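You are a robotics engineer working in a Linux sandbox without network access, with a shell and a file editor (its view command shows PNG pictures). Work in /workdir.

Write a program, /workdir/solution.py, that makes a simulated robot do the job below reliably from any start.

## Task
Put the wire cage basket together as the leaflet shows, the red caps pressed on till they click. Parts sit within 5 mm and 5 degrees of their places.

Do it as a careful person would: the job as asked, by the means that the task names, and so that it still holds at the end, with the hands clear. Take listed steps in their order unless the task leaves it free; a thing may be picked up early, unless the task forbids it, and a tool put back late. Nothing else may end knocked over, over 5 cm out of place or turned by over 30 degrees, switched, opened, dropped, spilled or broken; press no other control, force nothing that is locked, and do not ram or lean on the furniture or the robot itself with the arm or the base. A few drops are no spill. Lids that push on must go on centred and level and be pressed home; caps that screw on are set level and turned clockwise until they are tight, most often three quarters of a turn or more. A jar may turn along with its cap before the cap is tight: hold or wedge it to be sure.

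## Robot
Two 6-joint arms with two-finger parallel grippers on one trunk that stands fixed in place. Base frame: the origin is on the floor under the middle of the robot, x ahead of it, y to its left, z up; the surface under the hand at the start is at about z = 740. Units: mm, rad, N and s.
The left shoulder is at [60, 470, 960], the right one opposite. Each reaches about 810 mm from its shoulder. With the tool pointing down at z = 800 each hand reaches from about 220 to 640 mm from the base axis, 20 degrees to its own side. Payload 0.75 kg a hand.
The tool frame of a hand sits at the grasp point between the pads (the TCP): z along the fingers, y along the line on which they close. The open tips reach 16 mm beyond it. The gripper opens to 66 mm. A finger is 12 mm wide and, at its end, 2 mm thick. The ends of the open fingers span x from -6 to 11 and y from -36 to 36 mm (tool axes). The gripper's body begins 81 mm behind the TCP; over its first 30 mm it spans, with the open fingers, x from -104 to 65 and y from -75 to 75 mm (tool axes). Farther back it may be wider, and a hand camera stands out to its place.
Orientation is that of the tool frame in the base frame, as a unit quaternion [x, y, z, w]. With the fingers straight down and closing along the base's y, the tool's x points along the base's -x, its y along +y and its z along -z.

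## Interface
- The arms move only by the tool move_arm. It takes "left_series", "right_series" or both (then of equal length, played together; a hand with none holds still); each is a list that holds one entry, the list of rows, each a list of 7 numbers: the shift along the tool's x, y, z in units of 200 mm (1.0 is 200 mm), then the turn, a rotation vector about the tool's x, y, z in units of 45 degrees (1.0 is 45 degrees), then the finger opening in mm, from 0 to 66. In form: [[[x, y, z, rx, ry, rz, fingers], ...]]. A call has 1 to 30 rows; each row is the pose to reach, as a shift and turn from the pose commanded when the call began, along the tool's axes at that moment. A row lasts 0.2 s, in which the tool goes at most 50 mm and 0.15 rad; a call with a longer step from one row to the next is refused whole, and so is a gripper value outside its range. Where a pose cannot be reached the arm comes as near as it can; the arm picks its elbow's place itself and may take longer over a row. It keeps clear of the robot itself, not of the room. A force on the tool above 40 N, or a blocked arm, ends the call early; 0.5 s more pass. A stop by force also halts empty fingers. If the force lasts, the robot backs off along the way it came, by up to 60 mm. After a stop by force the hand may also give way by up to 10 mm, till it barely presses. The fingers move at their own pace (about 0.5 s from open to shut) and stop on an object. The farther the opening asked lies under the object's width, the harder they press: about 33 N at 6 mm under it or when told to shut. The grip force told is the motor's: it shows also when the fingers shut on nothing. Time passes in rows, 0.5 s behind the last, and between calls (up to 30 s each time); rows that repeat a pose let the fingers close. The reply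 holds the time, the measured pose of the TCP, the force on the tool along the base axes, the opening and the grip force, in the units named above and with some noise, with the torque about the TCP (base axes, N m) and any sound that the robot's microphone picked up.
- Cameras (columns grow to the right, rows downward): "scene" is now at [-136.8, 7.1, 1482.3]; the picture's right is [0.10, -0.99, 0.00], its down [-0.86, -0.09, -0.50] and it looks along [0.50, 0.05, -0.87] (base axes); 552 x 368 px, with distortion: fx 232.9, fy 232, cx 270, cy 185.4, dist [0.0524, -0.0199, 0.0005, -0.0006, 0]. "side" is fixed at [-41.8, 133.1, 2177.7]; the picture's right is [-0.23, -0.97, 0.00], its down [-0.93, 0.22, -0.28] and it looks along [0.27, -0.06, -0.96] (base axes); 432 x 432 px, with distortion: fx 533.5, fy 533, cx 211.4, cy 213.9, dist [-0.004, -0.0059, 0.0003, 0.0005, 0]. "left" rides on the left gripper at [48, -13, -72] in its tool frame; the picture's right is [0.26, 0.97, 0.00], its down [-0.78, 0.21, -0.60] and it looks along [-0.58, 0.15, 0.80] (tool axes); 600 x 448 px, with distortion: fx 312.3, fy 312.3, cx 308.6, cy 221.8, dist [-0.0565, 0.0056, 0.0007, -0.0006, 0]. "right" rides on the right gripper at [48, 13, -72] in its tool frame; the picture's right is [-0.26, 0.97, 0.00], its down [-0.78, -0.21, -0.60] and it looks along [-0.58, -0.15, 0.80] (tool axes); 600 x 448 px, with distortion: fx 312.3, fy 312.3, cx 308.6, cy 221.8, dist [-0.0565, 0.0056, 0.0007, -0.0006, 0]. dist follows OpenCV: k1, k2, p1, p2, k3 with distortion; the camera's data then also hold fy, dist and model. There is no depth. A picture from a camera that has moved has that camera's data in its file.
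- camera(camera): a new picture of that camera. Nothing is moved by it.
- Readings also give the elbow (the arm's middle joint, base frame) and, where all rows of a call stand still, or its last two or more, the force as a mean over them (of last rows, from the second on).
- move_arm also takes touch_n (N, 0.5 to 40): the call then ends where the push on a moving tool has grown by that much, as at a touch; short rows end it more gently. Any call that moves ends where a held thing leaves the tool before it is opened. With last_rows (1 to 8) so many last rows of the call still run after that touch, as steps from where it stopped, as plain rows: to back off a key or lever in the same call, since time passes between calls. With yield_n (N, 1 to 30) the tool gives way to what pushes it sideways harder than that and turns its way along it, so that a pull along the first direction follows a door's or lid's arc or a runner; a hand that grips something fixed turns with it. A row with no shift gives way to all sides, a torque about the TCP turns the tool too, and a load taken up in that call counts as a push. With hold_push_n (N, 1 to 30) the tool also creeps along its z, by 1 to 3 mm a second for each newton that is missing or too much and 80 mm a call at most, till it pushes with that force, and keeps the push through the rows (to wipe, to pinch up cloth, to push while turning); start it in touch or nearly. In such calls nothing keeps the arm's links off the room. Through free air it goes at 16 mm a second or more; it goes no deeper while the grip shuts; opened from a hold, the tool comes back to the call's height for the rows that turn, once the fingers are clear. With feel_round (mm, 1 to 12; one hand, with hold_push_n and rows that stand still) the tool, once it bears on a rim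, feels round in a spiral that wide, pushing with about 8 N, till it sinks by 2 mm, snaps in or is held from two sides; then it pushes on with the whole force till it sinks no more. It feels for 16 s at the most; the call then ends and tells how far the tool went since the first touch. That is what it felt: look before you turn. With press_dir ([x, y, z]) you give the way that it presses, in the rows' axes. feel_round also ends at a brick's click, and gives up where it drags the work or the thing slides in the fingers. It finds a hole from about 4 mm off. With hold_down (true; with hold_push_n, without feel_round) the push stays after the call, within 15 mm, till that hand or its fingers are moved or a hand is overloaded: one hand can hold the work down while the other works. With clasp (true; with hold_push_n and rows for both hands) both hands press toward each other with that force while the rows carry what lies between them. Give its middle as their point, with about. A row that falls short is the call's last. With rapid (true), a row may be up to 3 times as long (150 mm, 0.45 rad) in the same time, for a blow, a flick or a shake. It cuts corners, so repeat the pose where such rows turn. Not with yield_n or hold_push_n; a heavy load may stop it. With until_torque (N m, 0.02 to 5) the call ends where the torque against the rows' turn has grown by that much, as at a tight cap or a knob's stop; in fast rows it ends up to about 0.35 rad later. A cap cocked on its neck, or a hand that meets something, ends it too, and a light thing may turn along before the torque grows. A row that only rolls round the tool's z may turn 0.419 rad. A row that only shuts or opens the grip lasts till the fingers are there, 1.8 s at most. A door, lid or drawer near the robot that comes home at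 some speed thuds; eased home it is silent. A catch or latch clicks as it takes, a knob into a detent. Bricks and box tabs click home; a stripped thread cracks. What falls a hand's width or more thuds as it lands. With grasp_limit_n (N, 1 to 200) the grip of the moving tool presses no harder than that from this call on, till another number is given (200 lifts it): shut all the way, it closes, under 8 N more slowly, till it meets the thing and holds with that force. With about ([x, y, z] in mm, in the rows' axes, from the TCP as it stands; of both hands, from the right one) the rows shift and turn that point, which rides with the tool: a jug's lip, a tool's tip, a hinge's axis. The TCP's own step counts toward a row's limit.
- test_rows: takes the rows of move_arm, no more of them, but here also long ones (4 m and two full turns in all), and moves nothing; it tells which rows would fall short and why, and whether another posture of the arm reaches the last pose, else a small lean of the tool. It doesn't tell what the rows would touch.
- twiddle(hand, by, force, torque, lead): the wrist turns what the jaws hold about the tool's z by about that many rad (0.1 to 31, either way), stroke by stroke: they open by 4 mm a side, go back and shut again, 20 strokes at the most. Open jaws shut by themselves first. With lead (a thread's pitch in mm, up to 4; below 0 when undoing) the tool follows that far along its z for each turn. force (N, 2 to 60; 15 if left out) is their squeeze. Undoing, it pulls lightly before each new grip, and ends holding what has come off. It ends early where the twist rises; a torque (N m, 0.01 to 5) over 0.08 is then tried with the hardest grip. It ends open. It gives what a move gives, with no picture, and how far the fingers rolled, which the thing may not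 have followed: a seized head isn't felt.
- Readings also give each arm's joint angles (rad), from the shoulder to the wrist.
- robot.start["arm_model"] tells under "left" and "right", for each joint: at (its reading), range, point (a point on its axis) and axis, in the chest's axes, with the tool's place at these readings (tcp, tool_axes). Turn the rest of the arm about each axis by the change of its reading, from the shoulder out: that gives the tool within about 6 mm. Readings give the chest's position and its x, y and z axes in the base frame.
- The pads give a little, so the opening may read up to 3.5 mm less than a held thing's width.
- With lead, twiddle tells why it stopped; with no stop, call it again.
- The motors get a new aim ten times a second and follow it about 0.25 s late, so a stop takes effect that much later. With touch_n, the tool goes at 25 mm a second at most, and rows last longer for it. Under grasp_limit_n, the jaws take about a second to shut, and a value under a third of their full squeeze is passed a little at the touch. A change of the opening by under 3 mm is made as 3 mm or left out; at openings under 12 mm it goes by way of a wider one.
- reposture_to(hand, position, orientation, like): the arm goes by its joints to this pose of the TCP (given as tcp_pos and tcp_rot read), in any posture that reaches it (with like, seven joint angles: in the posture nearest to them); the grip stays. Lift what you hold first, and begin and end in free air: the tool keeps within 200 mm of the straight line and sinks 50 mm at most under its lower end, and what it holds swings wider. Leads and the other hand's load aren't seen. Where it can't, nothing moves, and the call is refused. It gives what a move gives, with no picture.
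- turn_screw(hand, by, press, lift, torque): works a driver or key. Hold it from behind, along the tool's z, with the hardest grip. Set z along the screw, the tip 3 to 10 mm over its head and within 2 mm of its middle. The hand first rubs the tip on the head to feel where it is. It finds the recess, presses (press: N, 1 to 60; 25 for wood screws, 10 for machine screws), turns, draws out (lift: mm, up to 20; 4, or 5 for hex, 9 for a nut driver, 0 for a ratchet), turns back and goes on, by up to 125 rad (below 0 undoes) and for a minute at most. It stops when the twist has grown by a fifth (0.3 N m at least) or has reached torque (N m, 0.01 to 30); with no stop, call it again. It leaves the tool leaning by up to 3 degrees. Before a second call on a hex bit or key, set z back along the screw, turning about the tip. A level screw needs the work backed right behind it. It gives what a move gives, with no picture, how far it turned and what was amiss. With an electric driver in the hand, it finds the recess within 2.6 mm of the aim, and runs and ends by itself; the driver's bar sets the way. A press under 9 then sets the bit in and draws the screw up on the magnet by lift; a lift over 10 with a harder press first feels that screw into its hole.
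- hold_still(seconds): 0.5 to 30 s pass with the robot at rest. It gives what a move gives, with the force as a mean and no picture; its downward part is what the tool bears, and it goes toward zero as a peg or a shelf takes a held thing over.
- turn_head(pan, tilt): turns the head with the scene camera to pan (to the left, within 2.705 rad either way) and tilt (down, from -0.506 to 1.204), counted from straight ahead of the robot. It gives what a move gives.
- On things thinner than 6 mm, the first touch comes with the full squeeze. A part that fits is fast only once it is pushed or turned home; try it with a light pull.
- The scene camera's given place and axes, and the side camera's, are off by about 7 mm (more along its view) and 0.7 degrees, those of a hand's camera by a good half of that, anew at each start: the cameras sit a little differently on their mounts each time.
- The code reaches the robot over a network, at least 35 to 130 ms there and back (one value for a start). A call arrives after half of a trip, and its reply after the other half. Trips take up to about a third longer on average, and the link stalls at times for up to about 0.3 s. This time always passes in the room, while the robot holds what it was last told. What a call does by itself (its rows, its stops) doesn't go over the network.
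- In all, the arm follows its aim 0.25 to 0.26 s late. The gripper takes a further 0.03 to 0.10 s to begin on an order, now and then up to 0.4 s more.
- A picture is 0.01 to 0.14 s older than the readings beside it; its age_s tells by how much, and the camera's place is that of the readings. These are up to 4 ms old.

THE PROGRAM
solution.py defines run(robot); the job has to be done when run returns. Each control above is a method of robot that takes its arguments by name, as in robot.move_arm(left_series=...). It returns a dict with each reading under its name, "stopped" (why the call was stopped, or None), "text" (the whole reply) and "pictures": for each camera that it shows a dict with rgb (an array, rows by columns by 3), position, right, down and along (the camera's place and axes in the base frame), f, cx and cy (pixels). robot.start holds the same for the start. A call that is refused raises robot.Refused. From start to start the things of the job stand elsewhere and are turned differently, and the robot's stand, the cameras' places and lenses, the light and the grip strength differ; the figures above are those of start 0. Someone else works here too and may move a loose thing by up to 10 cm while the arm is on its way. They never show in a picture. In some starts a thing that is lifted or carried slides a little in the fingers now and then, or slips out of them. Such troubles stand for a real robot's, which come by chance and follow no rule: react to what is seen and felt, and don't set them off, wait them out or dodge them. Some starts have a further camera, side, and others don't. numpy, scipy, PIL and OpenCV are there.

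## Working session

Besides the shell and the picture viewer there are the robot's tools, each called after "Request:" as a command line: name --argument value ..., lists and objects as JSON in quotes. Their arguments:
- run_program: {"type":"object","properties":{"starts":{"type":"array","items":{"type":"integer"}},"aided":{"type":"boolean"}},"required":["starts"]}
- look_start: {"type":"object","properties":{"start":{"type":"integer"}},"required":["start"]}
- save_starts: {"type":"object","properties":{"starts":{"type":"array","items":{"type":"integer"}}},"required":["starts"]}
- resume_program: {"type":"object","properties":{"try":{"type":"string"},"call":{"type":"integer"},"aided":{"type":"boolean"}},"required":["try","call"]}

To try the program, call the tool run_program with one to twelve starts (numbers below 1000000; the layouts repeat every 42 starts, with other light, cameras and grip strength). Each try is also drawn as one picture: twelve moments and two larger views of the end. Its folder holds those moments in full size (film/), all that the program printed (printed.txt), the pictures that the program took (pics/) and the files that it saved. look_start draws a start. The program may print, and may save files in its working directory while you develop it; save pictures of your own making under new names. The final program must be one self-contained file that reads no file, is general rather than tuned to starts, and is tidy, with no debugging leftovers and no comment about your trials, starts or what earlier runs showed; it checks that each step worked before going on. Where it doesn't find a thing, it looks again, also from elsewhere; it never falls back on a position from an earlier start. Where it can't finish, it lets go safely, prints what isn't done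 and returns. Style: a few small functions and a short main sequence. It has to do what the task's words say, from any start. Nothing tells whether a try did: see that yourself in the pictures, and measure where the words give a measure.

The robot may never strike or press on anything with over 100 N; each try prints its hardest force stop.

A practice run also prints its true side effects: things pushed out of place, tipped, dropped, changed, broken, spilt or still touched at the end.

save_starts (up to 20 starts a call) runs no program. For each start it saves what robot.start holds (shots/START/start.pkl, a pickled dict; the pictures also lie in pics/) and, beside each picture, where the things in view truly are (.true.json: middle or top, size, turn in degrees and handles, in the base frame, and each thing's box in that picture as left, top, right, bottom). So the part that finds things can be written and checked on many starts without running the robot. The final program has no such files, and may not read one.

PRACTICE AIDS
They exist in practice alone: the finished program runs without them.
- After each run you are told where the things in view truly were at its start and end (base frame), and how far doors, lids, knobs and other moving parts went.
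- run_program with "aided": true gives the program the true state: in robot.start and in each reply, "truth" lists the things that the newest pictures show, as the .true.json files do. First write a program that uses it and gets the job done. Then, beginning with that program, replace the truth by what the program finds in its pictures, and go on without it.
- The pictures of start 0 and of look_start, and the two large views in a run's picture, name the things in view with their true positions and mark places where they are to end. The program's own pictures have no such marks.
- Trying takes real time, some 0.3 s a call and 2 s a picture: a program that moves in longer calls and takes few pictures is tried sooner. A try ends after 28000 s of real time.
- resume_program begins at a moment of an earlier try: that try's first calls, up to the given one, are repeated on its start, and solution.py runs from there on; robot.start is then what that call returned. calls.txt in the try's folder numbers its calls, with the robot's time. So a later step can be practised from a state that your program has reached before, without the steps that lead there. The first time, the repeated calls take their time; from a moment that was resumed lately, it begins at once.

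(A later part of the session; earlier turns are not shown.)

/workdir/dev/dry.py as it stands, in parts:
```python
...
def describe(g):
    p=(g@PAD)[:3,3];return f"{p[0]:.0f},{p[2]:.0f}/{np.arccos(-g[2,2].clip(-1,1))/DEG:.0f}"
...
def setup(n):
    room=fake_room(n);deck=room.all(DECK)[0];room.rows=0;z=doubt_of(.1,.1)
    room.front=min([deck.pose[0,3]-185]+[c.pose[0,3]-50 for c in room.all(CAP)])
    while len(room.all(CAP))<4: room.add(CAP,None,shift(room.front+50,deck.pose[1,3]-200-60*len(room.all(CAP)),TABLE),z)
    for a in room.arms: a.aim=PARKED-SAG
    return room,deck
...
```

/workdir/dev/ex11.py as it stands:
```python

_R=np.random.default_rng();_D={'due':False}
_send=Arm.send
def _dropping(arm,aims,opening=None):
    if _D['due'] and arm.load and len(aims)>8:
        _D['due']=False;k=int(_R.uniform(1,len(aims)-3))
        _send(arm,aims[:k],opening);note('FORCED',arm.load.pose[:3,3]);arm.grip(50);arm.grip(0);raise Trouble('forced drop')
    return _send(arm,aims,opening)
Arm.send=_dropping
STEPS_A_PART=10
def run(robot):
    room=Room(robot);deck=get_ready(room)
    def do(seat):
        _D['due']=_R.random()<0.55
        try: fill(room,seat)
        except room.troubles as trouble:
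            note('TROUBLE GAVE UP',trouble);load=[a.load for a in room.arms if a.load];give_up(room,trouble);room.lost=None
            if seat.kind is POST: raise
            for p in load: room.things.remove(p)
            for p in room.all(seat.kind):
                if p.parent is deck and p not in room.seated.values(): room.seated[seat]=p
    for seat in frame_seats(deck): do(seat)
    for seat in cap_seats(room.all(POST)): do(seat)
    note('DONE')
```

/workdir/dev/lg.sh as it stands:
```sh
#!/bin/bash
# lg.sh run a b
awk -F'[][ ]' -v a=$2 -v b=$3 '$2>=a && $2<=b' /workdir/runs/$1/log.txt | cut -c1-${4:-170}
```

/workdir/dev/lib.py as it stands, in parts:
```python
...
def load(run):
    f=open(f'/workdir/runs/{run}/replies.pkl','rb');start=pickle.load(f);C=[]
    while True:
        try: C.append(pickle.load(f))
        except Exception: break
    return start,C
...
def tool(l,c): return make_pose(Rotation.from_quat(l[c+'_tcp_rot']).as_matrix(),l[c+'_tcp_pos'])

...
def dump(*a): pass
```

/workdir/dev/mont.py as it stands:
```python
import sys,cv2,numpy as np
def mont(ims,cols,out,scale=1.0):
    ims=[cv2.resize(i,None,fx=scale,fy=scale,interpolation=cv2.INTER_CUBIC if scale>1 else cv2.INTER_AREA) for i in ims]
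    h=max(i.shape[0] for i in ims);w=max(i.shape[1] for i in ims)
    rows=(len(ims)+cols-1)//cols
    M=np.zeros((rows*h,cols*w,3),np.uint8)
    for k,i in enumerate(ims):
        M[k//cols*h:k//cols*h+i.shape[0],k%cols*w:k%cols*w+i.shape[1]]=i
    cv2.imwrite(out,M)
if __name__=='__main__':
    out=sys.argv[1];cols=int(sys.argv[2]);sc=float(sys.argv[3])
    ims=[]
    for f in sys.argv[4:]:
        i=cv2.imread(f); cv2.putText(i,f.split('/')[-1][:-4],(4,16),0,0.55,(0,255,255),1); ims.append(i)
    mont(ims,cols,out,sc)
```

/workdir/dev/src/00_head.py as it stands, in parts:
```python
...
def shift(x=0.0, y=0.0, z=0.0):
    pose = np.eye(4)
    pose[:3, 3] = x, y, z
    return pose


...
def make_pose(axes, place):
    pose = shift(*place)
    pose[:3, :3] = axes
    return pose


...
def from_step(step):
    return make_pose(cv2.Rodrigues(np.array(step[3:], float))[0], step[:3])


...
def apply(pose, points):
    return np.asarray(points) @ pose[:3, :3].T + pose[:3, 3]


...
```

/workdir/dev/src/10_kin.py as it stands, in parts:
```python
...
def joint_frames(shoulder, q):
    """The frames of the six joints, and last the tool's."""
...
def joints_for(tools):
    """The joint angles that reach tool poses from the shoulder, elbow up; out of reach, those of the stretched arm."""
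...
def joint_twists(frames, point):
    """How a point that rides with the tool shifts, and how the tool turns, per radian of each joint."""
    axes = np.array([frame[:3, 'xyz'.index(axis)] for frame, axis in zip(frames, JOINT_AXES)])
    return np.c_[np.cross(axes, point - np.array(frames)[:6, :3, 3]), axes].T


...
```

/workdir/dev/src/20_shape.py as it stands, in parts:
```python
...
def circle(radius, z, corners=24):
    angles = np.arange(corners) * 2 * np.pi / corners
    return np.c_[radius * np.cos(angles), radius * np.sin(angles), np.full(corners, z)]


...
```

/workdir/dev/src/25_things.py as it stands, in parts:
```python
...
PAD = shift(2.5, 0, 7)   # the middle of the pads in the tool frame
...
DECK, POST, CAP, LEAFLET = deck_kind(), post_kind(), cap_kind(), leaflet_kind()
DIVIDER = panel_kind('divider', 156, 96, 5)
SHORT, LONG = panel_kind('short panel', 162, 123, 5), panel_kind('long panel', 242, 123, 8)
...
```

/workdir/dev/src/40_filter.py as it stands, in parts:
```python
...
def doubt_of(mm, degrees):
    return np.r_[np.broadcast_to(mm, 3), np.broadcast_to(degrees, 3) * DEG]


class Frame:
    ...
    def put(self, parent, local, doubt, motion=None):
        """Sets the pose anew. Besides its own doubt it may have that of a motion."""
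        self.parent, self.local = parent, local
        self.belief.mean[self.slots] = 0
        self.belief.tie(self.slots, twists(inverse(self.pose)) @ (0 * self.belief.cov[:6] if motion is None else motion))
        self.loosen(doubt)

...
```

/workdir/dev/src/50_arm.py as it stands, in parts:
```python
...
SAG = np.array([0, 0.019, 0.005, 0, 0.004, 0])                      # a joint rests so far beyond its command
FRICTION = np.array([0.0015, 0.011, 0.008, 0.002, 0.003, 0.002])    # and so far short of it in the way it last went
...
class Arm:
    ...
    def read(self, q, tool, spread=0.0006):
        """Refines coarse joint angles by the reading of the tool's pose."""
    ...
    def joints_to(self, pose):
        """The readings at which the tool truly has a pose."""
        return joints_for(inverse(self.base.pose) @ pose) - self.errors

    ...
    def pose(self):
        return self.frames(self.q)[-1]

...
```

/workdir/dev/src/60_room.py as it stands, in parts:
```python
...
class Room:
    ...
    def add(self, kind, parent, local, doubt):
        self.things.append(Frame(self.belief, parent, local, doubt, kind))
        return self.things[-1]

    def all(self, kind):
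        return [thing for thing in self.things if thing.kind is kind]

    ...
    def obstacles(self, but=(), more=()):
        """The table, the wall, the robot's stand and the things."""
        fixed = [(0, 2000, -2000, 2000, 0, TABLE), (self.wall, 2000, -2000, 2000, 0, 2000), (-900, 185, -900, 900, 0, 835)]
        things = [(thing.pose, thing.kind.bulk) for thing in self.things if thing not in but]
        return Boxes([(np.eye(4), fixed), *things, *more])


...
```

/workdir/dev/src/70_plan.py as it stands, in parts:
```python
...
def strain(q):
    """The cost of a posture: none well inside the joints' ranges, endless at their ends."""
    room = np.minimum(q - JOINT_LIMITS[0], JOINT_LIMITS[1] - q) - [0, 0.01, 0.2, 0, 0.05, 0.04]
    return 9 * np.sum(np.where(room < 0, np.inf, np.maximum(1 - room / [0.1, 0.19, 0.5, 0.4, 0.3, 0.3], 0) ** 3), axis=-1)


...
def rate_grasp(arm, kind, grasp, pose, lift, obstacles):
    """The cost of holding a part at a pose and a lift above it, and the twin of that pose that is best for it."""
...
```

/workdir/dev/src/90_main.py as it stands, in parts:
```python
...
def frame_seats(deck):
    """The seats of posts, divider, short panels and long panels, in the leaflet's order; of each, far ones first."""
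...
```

```bash
cd /workdir/dev; cat t3.py; cat > t4.py <<'E'
import sys,pickle,numpy as np
np.set_printoptions(suppress=True,linewidth=200,precision=1)
run,a,b,side,key=sys.argv[1:6];a=int(a);b=int(b)
f=open(f'/workdir/runs/{run}/replies.pkl','rb');start=pickle.load(f);n=0
while n<b:
    name,kw,r=pickle.load(f)
    if isinstance(r,str): continue
    n+=1
    if n<a or side+'_tcp_pos' not in r: continue
    T=r['truth']['things'] if isinstance(r['truth'],dict) else r['truth']
    p=np.array(r[side+'_tcp_pos'])
    T=[t for t in T if key in t['name']]
    t=min(T,key=lambda t:np.linalg.norm(t['centre']-p)) if T else None
    rows=[len(v[0]) for k,v in kw.items() if 'series' in k]
    print(n,[k[0] for k in kw if 'series' in k],rows,p,'w',r[side+'_grip_width'],r[side+'_grip_force'],'F',np.array(r[side+'_contact_force']).round(),*((np.array(t['centre'])-p,t['yaw'],t['tilt']) if t else ()))
E
python3 t4.py 019_start13 337 364 left long; python3 t4.py 019_start19 337 366 left long
```

```text
"for each panel grasp: grasp, greatest commanded tilt of the panel on each long move, and true vs rigid tilt after it"
exec(open('/workdir/dev/lib.py').read())
import re
for d in sorted(glob.glob(f'/workdir/runs/{sys.argv[1]}*')):
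    s,C=load(d.split('/')[-1]);last=None
    for l in open(d+'/log.txt'):
        m=re.match(r'\[(\d+) \d+s\] (.*)',l)
        if not m: continue
        n,t=int(m[1]),m[2]
        if t.startswith('plan '): last=t
        if t.startswith('gripped') and float(t.split()[1])<7:
            side='left' if 'left' in last else 'right';T0=tool(C[n-1][2],side);o=[];T=T0;up=T0[2,:3]
            for k in range(n,min(n+22,len(C))):
                c,kw,r=C[k]
                if c!='move_arm' or side+'_series' not in kw: continue
                rows=kw[side+'_series'][0]
                if rows[0][6]>0: break
                T1=tool(r,side)
                if len(rows)>7:
                    mx=max(np.arccos(((T@from_step(np.array(w[:6])*doubt_of(200,45)))[2,:3]@up).clip(-1,1))/DEG for w in rows)
                    tr=r['truth'];tr=tr['things'] if isinstance(tr,dict) else tr;tr=[x for x in tr if 'wire' in x['name']]
                    x=min(tr,key=lambda x:np.linalg.norm(x['centre']-T1[:3,3]+[0,0,50]))
                    o.append(f"{k+1}:^{mx:.0f} {np.arccos((T1[2,:3]@up).clip(-1,1))/DEG:.0f}/{x['tilt']}")
                T=T1
            g=re.search(r'at (\S+) lean \d+ (roll \S+ tilt \S+)',last)
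            if abs(int(g[1].split(',')[0]))>20 or '-a' in sys.argv: print(d[-7:],last.split()[1][:5],g[1],g[2],t.split()[1],' | '.join(o[:4]))
337 ['l'] [5] [529.8 352.3 869.1] w 25.6 0.0 F [-4.  2.  2.] [ 12.2  30.7 -56.1] -91.0 1
338 ['l'] [2] [530.9 352.  869.8] w 4.2 30.8 F [-1.  1.  2.] [ 11.1  31.  -56.8] -91.0 1
339 ['l'] [4] [529.1 351.7 874.6] w 4.2 30.9 F [ 3. -2. -6.] [ 11.9  31.3 -57.6] -91.0 1
340 ['l'] [4] [529.5 350.7 887.3] w 4.2 31.1 F [ 5. -2. -6.] [ 12.5  30.3 -57.3] -92.0 1
341 ['l'] [4] [528.8 351.6 897.3] w 4.2 31.2 F [ 4. -2. -4.] [ 12.2  31.4 -58.3] -91.0 1
342 ['l'] [5] [528.7 350.5 915.6] w 4.2 30.4 F [ 0. -1. -6.] [ 12.3  32.5 -57.6] -91.0 1
344 ['l'] [18] [ 542.9   15.9 1031.6] w 4.2 30.9 F [-6. 10. -4.] [  5.1  43.1 -57.6] -90.0 1
345 ['r'] [15] [ 543.    15.6 1031.8] w 4.2 30.9 F [-6.  8. -3.] [  5.   43.4 -56.8] -90.0 1
348 ['l'] [4] [ 547.    16.6 1013.3] w 4.2 31.3 F [  9. -11.   2.] [  6.   41.4 -58.3] -93.0 3
349 ['l'] [4] [ 545.8   15.9 1014.4] w 4.2 31.1 F [ 1. -1. -4.] [  6.2  41.1 -58.4] -94.0 2
350 ['l'] [2] [ 545.6   15.  1019.7] w 4.2 31.2 F [  9. -12.  -1.] [  7.4  41.  -58.7] -94.0 2
351 ['l'] [2] [ 544.7   17.1 1022.7] w 4.2 30.5 F [-0.  1. -4.] [  7.3  40.9 -57.7] -94.0 2
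352 ['l'] [4] [ 545.2   15.9 1023.7] w 4.2 30.9 F [ 2. -4. -1.] [  7.8  40.1 -58.7] -94.0 2
354 ['l'] [4] [ 545.5   16.9 1020.9] w 4.2 31.2 F [ 3. -4. -0.] [  7.5  41.1 -57.9] -94.0 2
356 ['l'] [4] [ 544.5   17.3 1018. ] w 4.2 30.8 F [-3.  5. -2.] [  7.5  40.7 -58. ] -93.0 2
357 ['l'] [2] [ 545.4   17.2 1013.2] w 4.2 30.2 F [-6.  8. -2.] [  6.6  40.8 -58.2] -93.0 2
358 ['l'] [2] [ 547.2   18.1 1012.2] w 4.2 30.5 F [-4.  6.  1.] [  5.8  39.9 -58.2] -93.0 3
359 ['l'] [2] [ 548.    15.7 1011.3] w 4.2 30.6 F [-3.  4.  2.] [  6.   39.3 -59.3] -95.0 4
360 ['l'] [2] [ 548.2   16.4 1005.1] w 4.2 31.3 F [-0.  2.  1.] [ 15.8  31.6 -62.1] -104.0 9
361 ['l'] [4] [549.6  19.6 992.2] w 4.2 30.7 F [ 2. -1.  3.] [ 25.4  13.4 -66.2] -119.0 22
362 ['l'] [4] [555.6  26.3 982.1] w 4.2 31.1 F [2. 2. 5.] [ 27.4   3.7 -66.1] -126.0 29
363 ['l'] [4] [558.4  26.3 979. ] w 4.5 30.9 F [3. 3. 9.] [ 25.6   1.7 -66. ] -127.0 30
364 ['l'] [4] [559.9  30.2 972.4] w 4.5 31.1 F [ 3.  3. 13.] [ 27.1  -4.2 -66.4] -130.0 35
337 ['l'] [2] [585.6 425.  880.6] w 25.8 0.1 F [ 3.  2. -1.] [ -1.6 -67.  -67.6] -93.0 1
338 ['l'] [2] [585.  425.5 880.3] w 4.2 27.6 F [-0. -0. -0.] [ -2.  -67.5 -67.3] -93.0 0
339 ['l'] [4] [583.1 425.6 882.5] w 4.2 27.9 F [ 4.  0. -5.] [ -1.1 -66.6 -67.5] -93.0 1
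340 ['l'] [4] [583.2 424.5 896.3] w 4.2 27.7 F [ 5. -0. -5.] [ -1.2 -64.5 -70.3] -92.0 3
341 ['l'] [4] [584.  424.4 906.9] w 4.2 28.2 F [-1. -1. -6.] [ -1.  -62.4 -70.9] -92.0 4
342 ['l'] [4] [583.8 424.  925.5] w 4.2 27.9 F [ 0.  1. -6.] [ -2.8 -61.  -72.5] -91.0 5
344 ['l'] [20] [ 607.    59.3 1047.6] w 4.2 27.3 F [-8.  6. -4.] [  3.  -54.3 -73.6] -88.0 4
345 ['r'] [16] [ 607.7   58.6 1048.3] w 4.2 28.0 F [-4.  3. -3.] [  3.3 -53.6 -73.3] -88.0 3
348 ['l'] [5] [ 608.6   58.9 1023.7] w 4.2 28.2 F [12. -8. -1.] [  2.4 -54.9 -74.7] -89.0 4
349 ['l'] [4] [ 609.2   59.8 1031.3] w 4.2 28.6 F [ 5. -4. -4.] [  3.8 -54.8 -74.3] -88.0 3
350 ['l'] [2] [ 609.1   60.  1032.4] w 4.2 28.0 F [ 0.  0. -6.] [  3.9 -55.  -74.4] -88.0 4
351 ['l'] [2] [ 609.    59.8 1035.2] w 4.2 27.8 F [ 0. -1. -4.] [  4.  -54.8 -74.2] -88.0 4
352 ['l'] [2] [ 609.    60.1 1036.6] w 4.2 28.5 F [ 3. -3. -5.] [  4.  -55.1 -74.6] -88.0 3
354 ['l'] [5] [ 609.3   58.5 1037.7] w 4.2 28.2 F [-7.  5. -4.] [  3.7 -56.5 -73.7] -88.0 3
355 ['l'] [2] [ 610.8   59.  1036.6] w 4.2 27.8 F [ 5. -3.  0.] [  4.2 -55.  -73.6] -88.0 3
356 ['l'] [4] [ 609.5   59.8 1035.1] w 4.2 28.3 F [ 1.  1. -3.] [  3.5 -55.8 -74.1] -88.0 3
357 ['l'] [2] [ 610.    59.2 1036.1] w 4.2 27.9 F [ 4. -2. -1.] [  4.  -55.2 -74.1] -88.0 3
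358 ['l'] [2] [ 609.2   58.7 1035.6] w 4.2 28.4 F [ 8. -5. -1.] [  3.8 -55.7 -74.6] -88.0 3
360 ['l'] [4] [ 609.4   58.2 1035.6] w 4.2 27.9 F [-0.  0. -1.] [  3.6 -55.2 -73.6] -88.0 3
361 ['l'] [2] [ 609.    58.1 1035.2] w 4.2 27.9 F [-4.  2. -2.] [  4.  -55.1 -74.2] -88.0 3
362 ['l'] [2] [ 610.    57.5 1031.3] w 4.2 28.2 F [ 3. -2.  0.] [  2.  -54.5 -74.3] -87.0 5
363 ['l'] [2] [ 608.1   57.8 1024.6] w 4.2 28.0 F [-3.  1. -2.] [  0.9 -53.8 -75.6] -87.0 6
364 ['l'] [4] [ 610.9   56.8 1019.8] w 4.2 28.0 F [10. -7.  3.] [  3.1 -48.8 -77.8] -85.0 9
365 ['l'] [5] [ 603.4   47.3 1010.7] w 4.4 27.8 F [ 3. -6.  5.] [ 11.6 -41.3 -80.7] -80.0 16
366 ['l'] [4] [ 603.1   48.9 1008.4] w 4.2 28.0 F [-5. -2.  5.] [ 14.9 -38.9 -81.4] -78.0 19
```

```bash
cd /workdir/dev; cat dry.py; grep -h "plan \(long\|short\|divider\)" ../runs/01[679]*/log.txt | awk '{k=$4; for(i=1;i<=NF;i++) if($i=="at"){split($(i+1),a,","); w=(a[1]>25||a[1]<-25)?"wire":"plate"}; print k,w,$NF}' | sort | uniq -c; python3 t3.py 019; python3 t3.py 017
```

```text
"""dry run of all planning: python3 dry.py [-v] layouts"""
exec(open('/workdir/dev/plantest.py').read().split("if __name__")[0])
truths=lambda n:pickle.load(open('/workdir/dev/layouts.pkl','rb'))[n]
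V='-v' in sys.argv;L=[]
def describe(g):
    p=(g@PAD)[:3,3];return f"{p[0]:.0f},{p[2]:.0f}/{np.arccos(-g[2,2].clip(-1,1))/DEG:.0f}"
def true_of(t): return ''
def note(*a):
    if V and a[0][0]!=' ' and a[0] not in('hover','entered','placed','gripped'): print(*a)
    if a[0]=='plan': L.append(f" {a[1][0]}{a[2]:.0f}{'w' if abs(int(a[4].split(',')[0]))>30 else '^' if ',125' in a[4] else ''}")
    if a[0]=='plan handover': L.append('H')
    if a[0]=='few gazes': L.append(f'(g{a[1]})')
    if a[0]=='  pull': L.append('<')
    if a[0]=='plan relay': L.append('R')
    if a[0]=='tight route': L.append(f'(t{a[2][0]:.0f})')
    if a[0]=='TROUBLE': L.append(f'[{a[1]}]');raise KeyError
def send(s,aims,opening=None):
    s.opening=float(s.opening if opening is None else opening);s.aim=aims[-1];s.q=s.q+np.sign(d:=s.aim+SAG-s.q)*(abs(d)-FRICTION).clip(0);s.width=s.opening or KIND.width;s.room.rows+=len(aims)+3
Arm.send=send;Arm.reposture=lambda *a:None
def press(s,*a,**k): s.room.snaps+=1
Arm.press=press
Room.picture=lambda s,a=None:(None,None);Room.study=lambda s,*a:{t:(99,1) for t in s.things};Room.choose=lambda *a:None;Room.take=lambda *a:None
Fake.hold_still=lambda *a,**k:None;Fake.Refused=OSError
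def loose_parts(room,kind,n): P=[p for p in room.all(kind) if p not in room.seated.values()];return [p for p in P if kind is CAP and p.parent] or P
def setup(n):
    room=fake_room(n);deck=room.all(DECK)[0];room.rows=0;z=doubt_of(.1,.1)
    room.front=min([deck.pose[0,3]-185]+[c.pose[0,3]-50 for c in room.all(CAP)])
    while len(room.all(CAP))<4: room.add(CAP,None,shift(room.front+50,deck.pose[1,3]-200-60*len(room.all(CAP)),TABLE),z)
    for a in room.arms: a.aim=PARKED-SAG
    return room,deck
if __name__=='__main__':
 for n in [int(x) for x in sys.argv[1:] if x!='-v']:
    t=time.time();L.clear()
    try:
        room,deck=setup(n);survey=lambda r:deck;KIND=DECK;get_ready(room)
        for seat in frame_seats(deck): KIND=seat.kind;fill(room,seat)
        for seat in cap_seats(room.all(POST)): KIND=CAP;fill(room,seat)
    except (KeyError,IndexError) as e: L.append(repr(e))
    print(n,''.join(L),f'| {room.rows/5:.0f}s cpu{time.time()-t:.0f}',flush=True)
     25 divider plate False
      5 divider wire False
     18 long plate False
      8 long plate True
     24 long wire False
     13 long wire True
     30 short plate False
     19 short plate True
      3 short wire False
      5 short wire True
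start12 long -44,120 roll 60 tilt 0 4.20 348:^16 1/1
start13 long 44,120 roll 60 tilt 0 4.20 344:^15 2/1
start16 long -44,120 roll 72 tilt 0 4.00 342:^27 2/1
start18 long -43,120 roll 48 tilt -8 4.00 358:^5 1/1
start19 long -48,120 roll -36 tilt -19 4.20 344:^8 7/4
start23 long -44,120 roll 60 tilt 0 4.10 361:^21 1/1
start27 long 41,120 roll -36 tilt -19 4.20 350:^3 3/0
start28 divid 65,94 roll 24 tilt -32 4.30 202:^11 2/3
start33 divid 65,94 roll 12 tilt -35 3.80 205:^72 70/66 | 206:^68 5/3
start33 hando 44,120 roll -60 tilt 0 4.20 393:^101 100/53 | 394:^103 31/28 | 411:^84 58/44
start38 long -44,120 roll 72 tilt 0 4.20 356:^23 1/1
_start4 long -44,120 roll 48 tilt 0 4.30 354:^5 2/1
_start8 long -48,120 roll -48 tilt -16 4.10 407:^7 5/1
_start0 long -44,120 roll 60 tilt 0 4.20 352:^24 2/1
start14 long -49,120 roll 36 tilt 28 4.10 380:^6 3/2
start14 long -43,120 roll 72 tilt -4 4.10 426:^12 1/1
start17 short 58,120 roll -36 tilt 28 4.10 261:^26 2/14 | 266:^15 16/1
start17 hando -61,120 roll 60 tilt -6 4.10 281:^2 2/1
start17 long -46,120 roll 36 tilt 10 4.20 362:^5 3/2
_start2 divid -65,94 roll -24 tilt -32 4.10 221:^3 1/1
_start2 long 46,120 roll 72 tilt -4 4.10 426:^28 29/29
start22 long -44,120 roll -36 tilt 0 4.30 375:^3 1/0
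start26 hando 46,120 roll -60 tilt 6 4.10 379:^1 1/1
start26 long -43,120 roll 72 tilt -4 4.10 426:^14 1/1
start33 divid 65,94 roll 12 tilt -35 3.80 200:^72 70/67 | 201:^68 5/1
start33 hando 44,120 roll -60 tilt 0 4.20 359:^101 101/38 | 360:^104 33/31 | 366:^93 91/47 | 367:^89 13/34
_start7 long 44,120 roll 60 tilt 0 4.10 359:^21 1/3
```

```bash
cd /workdir/dev; ./lg.sh 019_start33 185 207 170 | grep -v look; ./lg.sh 019_start33 375 397 170 | grep -v look; cat > t5.py <<'E'
exec(open('/workdir/dev/lib.py').read())
run,side=sys.argv[1:3]
s,C=load(run);C=[c for c in C if not isinstance(c[2],str)]
for n in map(int,sys.argv[3:]):
    r=C[n-1][2];print(n,np.array2string(np.delete(r[side+'_joint angles'],2)*(np.array([-1,1,1,-1,1,-1]) if side=='left' else 1),precision=2),np.array(r[side+'_tcp_pos']))
E
python3 t5.py 019_start33 right 203 205 206; python3 t5.py 019_start33 left 391 393 394; cat plantest.py | head -30
```

```text
[185 325s]   lower [ 0.2 -0.6  0.4  0.1  0.  -0.1] [  0.3   7.6  -8.3 -10.9   7.5  12.6]
[186 325s] entered [-0.1 -0.1 -0.1  0.4 -0.   0.4] est-true [-4.7 -4.9 -0.6] yaw -91.0 tilt 0
[187 327s]   press 3 est-true [-4.8 -4.8 -0.5] yaw -91.0 tilt 0
[191 332s] placed [ 0.1  0.1  0.4  0.2 -0.  -0.1] est-true [-5.2 -4.6  0.9] yaw -91.0 tilt 0
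[193 342s] plan divider 4.43 right at 65,94 lean 38 roll 12 tilt -35 False
[199 354s] gripped 3.80 est-true [-2.2 -5.  -0. ] yaw -86.0 tilt 0
[206 376s] !! move_arm ['stopped in row 23 (right hand): the held thing left the tool; the commanded pose is now the measured one']
[206 376s] TROUBLE the right arm was stopped: stopped in row 23 (right hand): the held thing left the tool; the commanded pose is now the measured one
[207 377s] DROP divider [ 487.7 -108.5  828.7] est-true [-8.2 -5.7 56.7] yaw 179.0 tilt 3
[379 724s] plan handover right at 44,120 lean 60 roll -60 tilt 0 [383.9  80.5 846.7] [-0.5  0.   0.9]
[389 751s] gripped 4.20 est-true [-3.1 -4.2  1. ] yaw -159.0 tilt 28
[397 780s] chose 1 for long panel
[397 780s] TROUBLE the long panel has slid in the fingers
203 [1.09 0.87 0.89 0.29 0.74 2.45] [342.  153.7 897.7]
205 [ 1.04  0.14  1.39 -0.28  1.14 -0.12] [ 348.9  -71.  1092.6]
206 [ 1.02  0.47  1.49 -0.66  1.07 -1.83] [ 416.1 -100.2  924. ]
391 [-0.99  0.5   1.    0.1   1.6  -1.36] [ 354.8   62.8 1014.9]
393 [ 0.01 -0.39  1.58 -0.03  0.52  0.02] [ 475.4  471.7 1346.1]
394 [ 0.01 -0.4   1.58 -0.03  0.52  0.02] [ 475.   471.9 1346.2]
exec(open('/workdir/dev/lib.py').read())
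import json
class Fake:
    Refused=OSError
    def __init__(s,n): s.start=pickle.load(open(f'/workdir/shots/{n}/start.pkl','rb'))
def truths(n):
    o={}
    for f in glob.glob(f'/workdir/shots/{n}/**/*.true.json',recursive=True):
        t=json.load(open(f));t=t['things'] if isinstance(t,dict) else t
        for x in t: o[x['name'],tuple(x['centre'])]=x
    return list(o.values())
def fake_room(n):
    room=Room(Fake(n));T=truths(n);z=doubt_of(0.1,0.1)
    for t in T:
        P=shift(*t['centre'][:2],TABLE)@turn('z',t.get('yaw',0)*DEG)
        for key,kind in (('deck',DECK),('stand',STAND),('rack',RACK),('post cap',CAP)):
            if key in t['name']: room.add(kind,None,P,z)
        if t['name']=='leaflet': room.add(LEAFLET,None,P@shift(0,-96,0),z);room.wall=t['centre'][0]+90
    for s in room.all(STAND):
        for sx,sy in CORNERS: room.add(POST,s,shift(36*sx,40*sy,8),z)
    for s in room.all(RACK):
        for k,y in RACK_SLOTS: room.add(k,s,shift(0,y,12),z)
    if not room.all(LEAFLET): room.wall=950
    for a in room.arms: a.q=PARKED
    return room
if __name__=='__main__':
  print([len(k.grasps) for k in (POST,CAP,DIVIDER,SHORT,LONG)])
  def show(room,part,pose,lift):
    out=[]
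    for a in room.arms:
```

```bash
cd /workdir/dev; python3 t5.py 019_start33 right 391 393 394; ./lg.sh 019_start33 360 380 170 | grep plan
```

```text
391 [0.93 0.42 1.82 1.73 0.61 2.1 ] [301.1  38.8 936.6]
393 [0.9  0.25 1.31 0.14 0.9  1.31] [ 390.3  -19.8 1084. ]
394 [ 0.87  0.67  0.95 -0.91  0.95 -0.3 ] [ 572.3  -58.1 1035.3]
[367 705s] plan long panel 9.67 left at -18,111 lean 24 roll 0 tilt -24 True
[379 724s] plan handover right at 44,120 lean 60 roll -60 tilt 0 [383.9  80.5 846.7] [-0.5  0.   0.9]
```

```bash
cd /workdir/dev; export OMP_NUM_THREADS=1 OPENBLAS_NUM_THREADS=1; cat > t6.py <<'E'
"collect (aim before, q before, aim after, q after, rows, opening, previous rows) of all moves"
exec(open('/workdir/dev/lib.py').read())
out=[]
for d in sorted(sum((glob.glob(f'/workdir/runs/{a}*') for a in sys.argv[1:]),[])):
    s,C=load(d.split('/')[-1]);C=[c for c in C if not isinstance(c[2],str)]
    for side in('left','right'):
        sh=np.add(s['arm_model'][side]['point'][1],np.round(s['chest position']));T=None;prev=0
        J=lambda T:joints_for(shift(*-sh)@T)
        for n,(c,kw,r) in enumerate(C):
            if c=='reposture_to' and kw['hand']==side: T=make_pose(Rotation.from_quat(kw['orientation']).as_matrix(),kw['position'])
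            if c=='move_arm' and side+'_series' in kw and T is not None:
                rows=kw[side+'_series'][0];T1=T@from_step(np.array(rows[-1][:6])*doubt_of(200,45))
                if r['stopped']: T=None;continue
                out.append((d[-7:],side,n+1,J(T),J(tool(last,side)),J(T1),J(tool(r,side)),len(rows),rows[-1][6],prev,r[side+'_grip_width']));prev=len(rows);T=T1
            if side+'_tcp_pos' in r: last=r
pickle.dump(out,open('/tmp/moves.pkl','wb'));print(len(out))
E
python3 t6.py 017 019; cat > t7.py <<'E'
import pickle,numpy as np,cv2
M=pickle.load(open('/tmp/moves.pkl','rb'))
a0,q0,a1,q1=(np.array([m[k] for m in M])*1000 for k in(3,4,5,6));rows,op,prev,w=(np.array([m[k] for m in M]) for k in(7,8,9,10))
reach=306*np.sin(q1[:,1]/1000+.197)+300*np.sin((q1[:,1]+q1[:,2])/1000)
def plot(x,y,xr,yr,name,c=None):
    im=np.full((330,400,3),255,'u1');f=lambda v,r,n:((v-r[0])/(r[1]-r[0])*n).astype(int)
    for v in np.arange(yr[0],yr[1],10): cv2.line(im,(0,329-int(f(np.array(v),yr,330))),(400,329-int(f(np.array(v),yr,330))),(220,220,220) if v else (0,0,0));cv2.putText(im,str(v),(0,329-int(f(np.array(v),yr,330))),0,.35,0)
    for v in np.linspace(*xr,9): cv2.putText(im,f'{v:.0f}',(int(f(np.array(v),xr,400)),320),0,.35,0)
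    for k,(X,Y) in enumerate(zip(f(x,xr,400),f(y,yr,330))): cv2.circle(im,(int(X),329-int(Y)),1,(0,0,255) if c is not None and c[k] else (255,0,0),-1)
    cv2.putText(im,name,(40,15),0,.45,0);return im
P=[]
for j in(1,2):
    e=(q1-a1)[:,j];dq=(q1-q0)[:,j];da=(a1-a0)[:,j];n=(rows<=6)&(abs(da)>.5)
    k=n&(abs(dq)>2);P.append(plot(reach[k],e[k],(250,650),(-30,60),f'j{j} e vs reach (red: moved +)',dq[k]>0))
    k=n&(dq>2);P.append(plot(da[k],e[k],(0,80),(-30,60),'moved +: e vs dcmd (red: after travel)',prev[k]>8))
    k=rows>8;P.append(plot(reach[k],e[k],(250,650),(-30,60),'travel: e vs reach',dq[k]>0))
cv2.imwrite('/tmp/p.png',np.vstack([np.hstack(P[:3]),np.hstack(P[3:])]))
np.set_printoptions(suppress=True,precision=0,linewidth=200)
for k,m in enumerate(M):
    if m[0] in('start13','start19') and m[1]=='left' and 344<=m[2]<=352: print(m[2],rows[k],'e0',(q0-a0)[k],'da',(a1-a0)[k],'dq',(q1-q0)[k],'e1',(q1-a1)[k])
E
python3 t7.py
```

```text
8780
344 18 e0 [  2.  32.  21.   9.   5. -23.] da [ -577.   594. -1422. -1291.   731.  1256.] dq [ -578.   565. -1409. -1303.   718.  1266.] e1 [  2.   3.  35.  -4.  -9. -13.]
348 4 e0 [  2.   5.  31.  -4.  -7. -12.] da [ 11. -32.  78.   5. -65. -22.] dq [ 11.  -2.  61.   7. -58. -28.] e1 [  2.  35.  13.  -2.  -1. -17.]
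349 4 e0 [  2.  35.  13.  -2.  -1. -17.] da [ -5. -10.  -1.   8.  -3.   2.] dq [-2. -3.  2. -0.  0. 10.] e1 [  4.  43.  16. -10.   3.  -9.]
350 2 e0 [  4.  43.  16. -10.   3.  -9.] da [-0. -6.  2.  5. -3. -6.] dq [-1. -6. -1.  5. -4. -4.] e1 [  3.  42.  14. -10.   1.  -7.]
351 2 e0 [  3.  42.  14. -10.   1.  -7.] da [ 2. -2. -3.  1.  6.  6.] dq [-0. -8.  6.  3.  6. -1.] e1 [  1.  36.  22.  -8.   1. -13.]
352 4 e0 [  1.  36.  22.  -8.   1. -13.] da [  2.   9.   5.  -4. -12.  -7.] dq [ 0. -1.  1.  1. -9. -4.] e1 [ -1.  25.  18.  -3.   4. -11.]
344 20 e0 [-1. 36. 20.  1. -6.  5.] da [ -695.   385.  -992.   721.   209. -1256.] dq [ -693.   357.  -989.   721.   221. -1256.] e1 [ 1.  8. 24.  1.  6.  6.]
348 5 e0 [-0. 10. 20.  4.  3.  3.] da [  20.  -59.  159. -109. -145.  121.] dq [  16.  -23.  142. -108. -139.  122.] e1 [-4. 47.  3.  5.  9.  4.]
349 4 e0 [-4. 47.  3.  5.  9.  4.] da [  1. -11.  -5.  -1.  -6.  -6.] dq [  1. -11.   3.   3.  -8. -12.] e1 [-4. 47. 11.  8.  6. -2.]
350 2 e0 [-4. 47. 11.  8.  6. -2.] da [ 0. -5.  2. -2. -2.  7.] dq [ 0. -1. -2.  1.  3. -1.] e1 [ -4.  51.   7.  11.  11. -10.]
351 2 e0 [ -4.  51.   7.  11.  11. -10.] da [ 1. -3. -3. -2. -0.  3.] dq [ 1. -2. -3. -4.  1. 11.] e1 [-4. 52.  8.  8. 12. -1.]
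352 2 e0 [-4. 52.  8.  8. 12. -1.] da [ 0. -1. -2.  2.  0. -7.] dq [ 0. -2.  1. -1. -1. -1.] e1 [-4. 51. 10.  6. 11.  5.]
```

View /tmp/p.png

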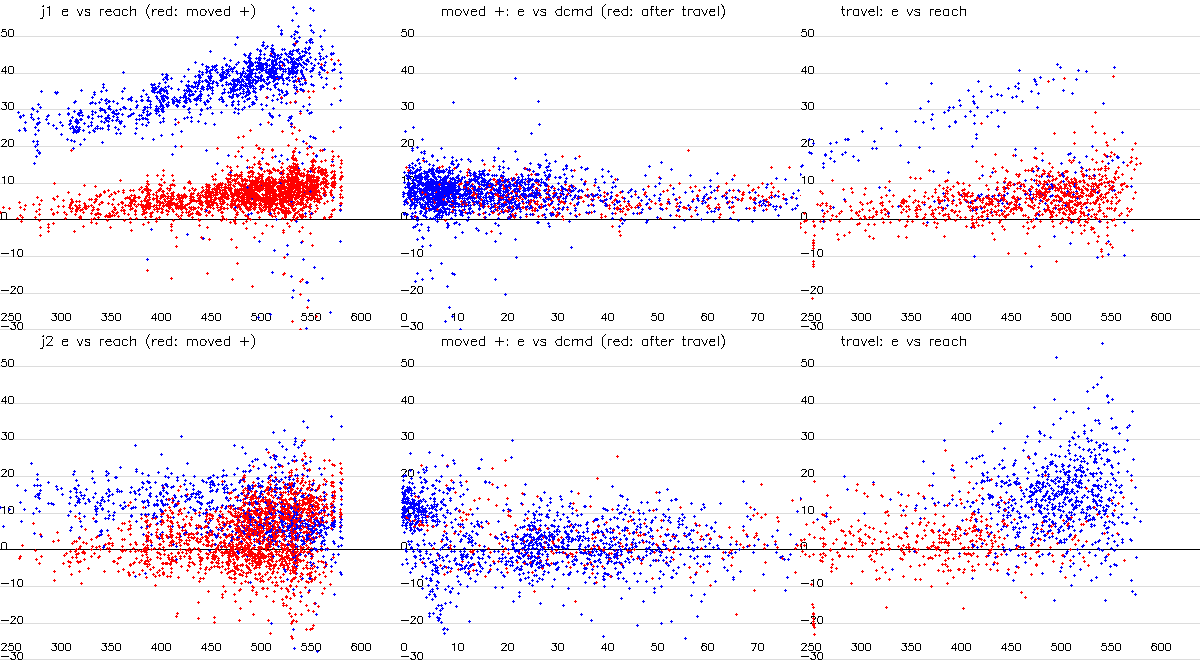

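```bash
cd /workdir/dev; export OMP_NUM_THREADS=1 OPENBLAS_NUM_THREADS=1; cat > t8.py <<'E'
exec(open('/workdir/dev/lib.py').read())
from scipy.optimize import least_squares
np.set_printoptions(precision=2)
M=pickle.load(open('/tmp/moves.pkl','rb'))
a0,q0,a1,q1=(np.array([m[k] for m in M])*1000 for k in(3,4,5,6));rows,op,prev,w=(np.array([m[k] for m in M]) for k in(7,8,9,10))
who=np.array([m[0]+m[1] for m in M])
L=[]
for q in q1/1000:
    F=joint_frames((0,0,0),q);L.append([-joint_twists(F,F[k][:3,3])[2]*(np.arange(6)<k) for k in(2,4,6)])
L=np.array(L)/100
panel=(op==0)&(w<8);post=(op==0)&(w>20)&(w<30)
for j in range(6):
    e=(q1-a1)[:,j];dq=(q1-q0)[:,j];da=(a1-a0)[:,j];k=(rows<=8)&(abs(dq)>(8 if j>1 else 3))&(np.sign(da)==np.sign(dq));s=-np.sign(dq)
    def model(p):
        g=L[:,:,j]@p[:3]+L[:,2,j]*(p[5]*panel+p[6]*post)
        return g+s*(p[3]+p[4]*abs(g))
    r=least_squares(lambda p:np.r_[(model(p)-e)[k],p*.3],np.r_[1,1,1,1,.3,0,0],loss='soft_l1',f_scale=2)
    res=(e-model(r.x));old=e-(SAG[j]+s*FRICTION[j])*1000
    per=[(np.median(res[k&(who==u)&(s>0)]),np.median(res[k&(who==u)&(s<0)])) for u in set(who)]
    print(j,k.sum(),r.x,'mad new',1.48*np.median(abs(res[k])).round(2),'old',1.48*np.median(abs(old[k])).round(2),'p95',np.percentile(abs(res[k]),95).round(1),np.percentile(abs(old[k]),95).round(1),'per arm sd',np.std(per,axis=0))
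E
python3 t8.py
```

```text
0 1263 [0.   0.   0.   2.36 0.   0.   0.  ] mad new 1.776 old 2.072 p95 3.9 4.3 per arm sd [0.86 0.97]
1 3507 [2.17 1.92 1.25 4.51 0.49 0.54 0.36] mad new 2.9304 old 5.3724 p95 7.0 13.4 per arm sd [1.05 0.8 ]
2 2199 [0.   1.48 1.09 5.4  0.16 0.69 0.46] mad new 5.3872 old 6.9412 p95 15.2 18.7 per arm sd [2.1  2.21]
3 2187 [0.   0.   4.16 1.16 0.12 1.64 0.21] mad new 4.3511999999999995 old 7.0152 p95 10.9 13.3 per arm sd [1.41 1.39]
4 3212 [ 0.    0.    1.01  2.08 -0.1   2.35  1.01] mad new 4.4844 old 7.104 p95 9.7 12.0 per arm sd [1.59 1.19]
5 2720 [ 0.    0.    0.    1.46  0.   -0.    0.  ] mad new 5.2984 old 5.4168 p95 14.0 13.9 per arm sd [1.77 1.46]
```

```bash
cd /workdir/dev; export OMP_NUM_THREADS=1 OPENBLAS_NUM_THREADS=1; cat >> t8.py <<'E'
for za,zb in((-120,-120),(-120,-60),(-120,-30),(-150,-90),(-150,-60)):
  L=[]
  for q,ld in zip(q1/1000,panel|post):
    F=joint_frames((0,0,0),q);L.append(-joint_twists(F,apply(F[6],(0,0,zb if ld else za)))[2])
  L=np.array(L)/100;o=[]
  for j in range(1,5):
    e=(q1-a1)[:,j];dq=(q1-q0)[:,j];da=(a1-a0)[:,j];k=(rows<=8)&(abs(dq)>(8 if j>1 else 3))&(np.sign(da)==np.sign(dq));s=-np.sign(dq)
    model=lambda p:L[:,j]*p[0]+s*(p[1]+p[2]*abs(L[:,j]*p[0]))
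    r=least_squares(lambda p:np.r_[(model(p)-e)[k],p*.3],np.r_[1,1,.3],loss='soft_l1',f_scale=2);res=e-model(r.x)
    o.append(f'{r.x} {1.48*np.median(abs(res[k])):.1f} {np.percentile(abs(res[k]),95):.1f}')
  print(za,zb,' | '.join(o))
E
python3 t8.py | tail -5; grep -n "SAG\|FRICTION" src/* dry.py ex11.py | cut -c1-150
```

```text
-120 -120 [4.42 5.56 0.44] 3.2 7.6 | [ 2.89  7.88 -0.17] 5.4 15.0 | [11.88  0.88  0.2 ] 4.3 10.9 | [4.93 1.97 0.24] 4.6 9.9
-120 -60 [4.34 5.88 0.43] 3.2 7.6 | [ 2.83  7.59 -0.12] 5.5 15.0 | [8.18 1.68 0.02] 4.4 10.9 | [3.65 2.08 0.01] 4.5 9.8
-120 -30 [4.29 6.16 0.42] 3.2 7.7 | [ 2.81  7.4  -0.1 ] 5.5 15.1 | [ 6.88  1.97 -0.05] 4.6 11.0 | [ 3.19  2.1  -0.04] 4.5 9.7
-150 -90 [4.41 5.42 0.45] 3.1 7.5 | [ 2.9   8.13 -0.19] 5.4 15.0 | [10.67  2.02 -0.06] 4.6 11.0 | [ 4.97  2.1  -0.05] 4.5 9.7
-150 -60 [4.36 5.65 0.44] 3.1 7.5 | [ 2.87  7.89 -0.15] 5.4 14.9 | [ 8.45  2.26 -0.11] 4.7 11.0 | [ 4.09  2.11 -0.09] 4.5 9.7
src/50_arm.py:9:SAG = np.array([0, 0.019, 0.005, 0, 0.004, 0])                      # a joint rests so far beyond its command
src/50_arm.py:10:FRICTION = np.array([0.0015, 0.011, 0.008, 0.002, 0.003, 0.002])    # and so far short of it in the way it last went
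src/50_arm.py:31:        self.q, self.sag, self.opening, self.span, self.load = PARKED, SAG, OPEN, 0.0, None
src/50_arm.py:33:        self.aim, self.in_step = self.q - SAG, False
src/50_arm.py:123:                self.aim, self.in_step = self.q - SAG, False
src/50_arm.py:140:        self.sag = SAG
src/50_arm.py:141:        rows = self.rows_along(corners + FRICTION * np.tanh(np.diff([self.q, *corners], axis=0) / 0.008) - SAG, pace)
src/50_arm.py:161:        rows = self.rows_along([goal - self.sag + FRICTION * np.tanh(step / 0.001)], 0.3)
src/50_arm.py:163:        self.sag = np.clip(self.sag + 0.5 * (self.q - goal) * (step != 0), SAG - 0.02, SAG + 0.02)
src/50_arm.py:169:        aim = q - self.sag + give + FRICTION * np.tanh(give / 0.002)
src/80_skills.py:200:            arm.sag = SAG
dry.py:18:    s.opening=float(s.opening if opening is None else opening);s.aim=aims[-1];s.q=s.q+np.sign(d:=s.aim+SAG-s.q)*(abs(d)-FRICTION).clip(0);s.
dry.py:29:    for a in room.arms: a.aim=PARKED-SAG
```

```bash
cd /workdir/dev; export OMP_NUM_THREADS=1 OPENBLAS_NUM_THREADS=1; cat sub.py; cat > t9.py <<'E'
import sys
src=open('/workdir/dev/dry.py').read().replace("if __name__=='__main__':\n for","if 0:\n for");exec(src)
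for n in range(40):
    room,deck=setup(n);S=frame_seats(deck)
    for s,p in zip(S[:7],room.all(POST)+room.all(DIVIDER)+room.all(SHORT)): p.put(deck,s.local,doubt_of(0,0))
    o=[]
    for pose,lift,but in((S[7].pose,139,[]),*((p.pose,50,[p]) for p in room.all(LONG))):
        ob=room.obstacles(but);best=[]
        for arm in room.arms:
            for g,price in LONG.grasps[:45]:
                if abs((g@PAD)[0,3])>20: continue
                for tw in LONG.twins:
                    T=pose@tw@g;Q=arm.joints_to(np.array([shift(z=lift)@T,T,T@shift(z=-55)]));st=(strain(Q)*[1,1,.5]).max()
                    best.append((min(st,50)+price-Q[:,2].min()*(st>50)*10,rate_grasp(arm,LONG,g,pose,lift,ob)[0]+price,Q[:,2].min(),Q[:,1].max(),describe(g)))
        b=min(best);o.append(f"({pose[0,3]:.0f},{pose[1,3]:.0f}) s{b[0]:.0f} all{min(x[1] for x in best):.0f} e{b[2]:.2f} {b[4]}")
    print(n,' | '.join(o))
E
python3 t9.py
```

```text
def sub(f,a,b):
    f='/workdir/dev/'+('src/' if f[0].isdigit() else '')+f
    s=open(f).read();assert s.count(a)==1,(f,a,s.count(a));open(f,'w').write(s.replace(a,b))
def swap(f,a,z,b):
    "replace from a up to (not including) z; z=None: to the end"
    f='/workdir/dev/'+('src/' if f[0].isdigit() else '')+f
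    s=open(f).read();i=s.index(a);j=s.index(z,i+1) if z else len(s);open(f,'w').write(s[:i]+b+s[j:])
0 (526,8) s2 allinf e0.84 0,109/56 | (495,326) s0 all0 e1.47 0,109/0 | (560,326) s0 all0 e1.10 0,109/0
1 (544,77) s1 all3 e0.90 0,109/48 | (472,416) s0 all0 e1.68 0,109/0 | (537,412) s0 all0 e1.36 0,109/0
2 (528,17) s1 all2 e0.98 0,109/48 | (583,303) s0 all0 e0.94 0,109/8 | (647,296) s48 allinf e0.20 0,109/0
3 (518,-25) s2 all4 e0.82 0,109/48 | (473,281) s0 all0 e1.49 0,109/0 | (537,271) s0 all0 e1.12 0,109/0
4 (518,-25) s2 all4 e0.82 0,109/48 | (468,304) s0 all0 e1.56 0,109/0 | (532,311) s0 all0 e1.24 0,109/0
5 (545,82) s1 all2 e0.90 0,109/40 | (529,416) s0 all0 e1.40 0,109/0 | (594,415) s0 all0 e0.97 0,109/0
6 (479,-9) s1 all2 e1.03 0,109/40 | (530,406) s0 all0 e1.39 0,109/0 | (595,410) s0 all0 e0.96 0,109/0
7 (561,75) s2 all10 e0.84 0,109/56 | (516,383) s0 all0 e1.44 0,109/0 | (581,379) s0 all0 e1.04 0,109/0
8 (626,-13) s48 allinf e0.20 0,109/0 | (547,328) s0 all0 e1.19 0,109/0 | (612,328) s0 all0 e0.87 0,109/24
9 (530,-75) s1 all2 e0.87 0,109/40 | (477,251) s0 all0 e1.40 0,109/0 | (542,250) s0 all0 e1.02 0,109/0
10 (681,-42) s48 allinf e0.20 0,109/0 | (609,321) s1 all1 e0.85 0,109/24 | (674,317) s48 allinf e0.20 0,109/0
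11 (556,-23) s3 allinf e0.79 0,109/64 | (524,284) s0 all0 e1.23 0,109/0 | (589,288) s0 all0 e0.98 0,109/16
12 (552,-28) s2 allinf e0.91 0,109/64 | (522,317) s0 all0 e1.31 0,109/0 | (586,330) s0 all0 e0.92 0,109/0
13 (554,58) s2 allinf e0.90 0,109/64 | (541,384) s0 all0 e1.30 0,109/0 | (606,383) s0 all0 e0.87 0,109/8
14 (677,60) s48 allinf e0.20 0,109/0 | (626,367) s1 all1 e0.75 0,109/32 | (691,366) s48 allinf e0.20 0,109/0
15 (408,104) s0 all1 e1.03 0,109/8 | (495,305) s0 all0 e1.43 0,109/0 | (560,305) s0 all0 e1.05 0,109/0
16 (522,-53) s1 all3 e0.86 0,109/48 | (469,304) s0 all0 e1.56 0,109/0 | (533,317) s0 all0 e1.25 0,109/0
17 (609,124) s3 allinf e0.85 18,111/72 | (580,459) s0 all0 e1.10 0,109/0 | (644,466) s6 all6 e0.51 0,109/40
18 (574,71) s2 allinf e0.83 0,109/64 | (534,394) s0 all0 e1.35 0,109/0 | (599,398) s0 all0 e0.92 0,109/0
19 (612,2) s48 allinf e0.20 0,109/0 | (583,358) s0 all0 e0.99 0,109/0 | (648,354) s48 allinf e0.20 0,109/0
20 (549,-61) s2 all8 e0.86 0,109/56 | (494,286) s0 all0 e1.40 0,109/0 | (559,287) s0 all0 e1.01 0,109/0
21 (455,-61) s0 all1 e0.97 0,109/24 | (507,313) s0 all0 e1.39 0,109/0 | (572,313) s0 all0 e0.99 0,109/0
22 (610,134) s8 allinf e0.59 18,111/72 | (572,472) s0 all0 e1.16 0,109/0 | (637,477) s4 all4 e0.56 0,109/32
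23 (569,-5) s4 allinf e0.82 18,111/72 | (514,347) s0 all0 e1.40 0,109/0 | (579,356) s0 all0 e1.01 0,109/0
24 (594,89) s5 allinf e0.70 18,111/72 | (538,419) s0 all0 e1.35 0,109/0 | (603,416) s0 all0 e0.90 0,109/0
25 (582,-49) s2 allinf e0.82 0,109/64 | (518,283) s0 all0 e1.26 0,109/0 | (583,280) s0 all0 e0.90 0,109/8
26 (642,-11) s48 allinf e0.20 0,109/0 | (571,292) s0 all0 e0.94 0,109/0 | (635,285) s46 allinf e0.44 0,109/40
27 (557,60) s2 allinf e0.86 0,109/64 | (509,413) s0 all0 e1.50 0,109/0 | (574,409) s0 all0 e1.12 0,109/0
28 (540,-105) s1 all2 e0.84 0,109/40 | (534,258) s0 all0 e1.11 0,109/0 | (598,251) s1 all1 e0.85 0,109/32
29 (518,125) s1 all2 e0.94 0,109/32 | (480,429) s0 all0 e1.65 0,109/0 | (545,432) s0 all0 e1.32 0,109/0
30 (622,96) s8 allinf e0.60 18,111/72 | (557,417) s0 all0 e1.24 0,109/0 | (622,421) s1 all1 e0.85 0,109/24
31 (584,16) s3 allinf e0.92 18,111/72 | (513,368) s0 all0 e1.44 0,109/0 | (578,372) s0 all0 e1.05 0,109/0
32 (507,30) s1 all2 e0.97 0,109/48 | (483,334) s0 all0 e1.54 0,109/0 | (548,338) s0 all0 e1.20 0,109/0
33 (581,-107) s2 allinf e0.92 0,109/64 | (533,237) s0 all0 e1.04 0,109/0 | (598,241) s0 all0 e0.91 0,109/24
34 (539,32) s2 all7 e0.90 0,109/56 | (459,345) s0 all0 e1.67 0,109/0 | (524,342) s0 all0 e1.35 0,109/0
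35 (603,6) s48 allinf e0.20 0,109/0 | (507,327) s0 all0 e1.41 0,109/0 | (572,330) s0 all0 e1.02 0,109/0
36 (653,-34) s48 allinf e0.20 0,109/0 | (600,285) s0 all0 e0.93 0,109/24 | (665,285) s48 allinf e0.20 0,109/0
37 (495,69) s1 all2 e0.91 0,109/32 | (462,372) s0 all0 e1.69 0,109/0 | (527,371) s0 all0 e1.37 0,109/0
38 (584,-17) s5 allinf e0.68 18,111/72 | (499,317) s0 all0 e1.44 0,109/0 | (564,318) s0 all0 e1.05 0,109/0
39 (449,8) s1 all2 e0.94 0,109/40 | (521,222) s0 all0 e1.07 0,109/0 | (586,226) s0 all0 e0.96 0,109/24
```

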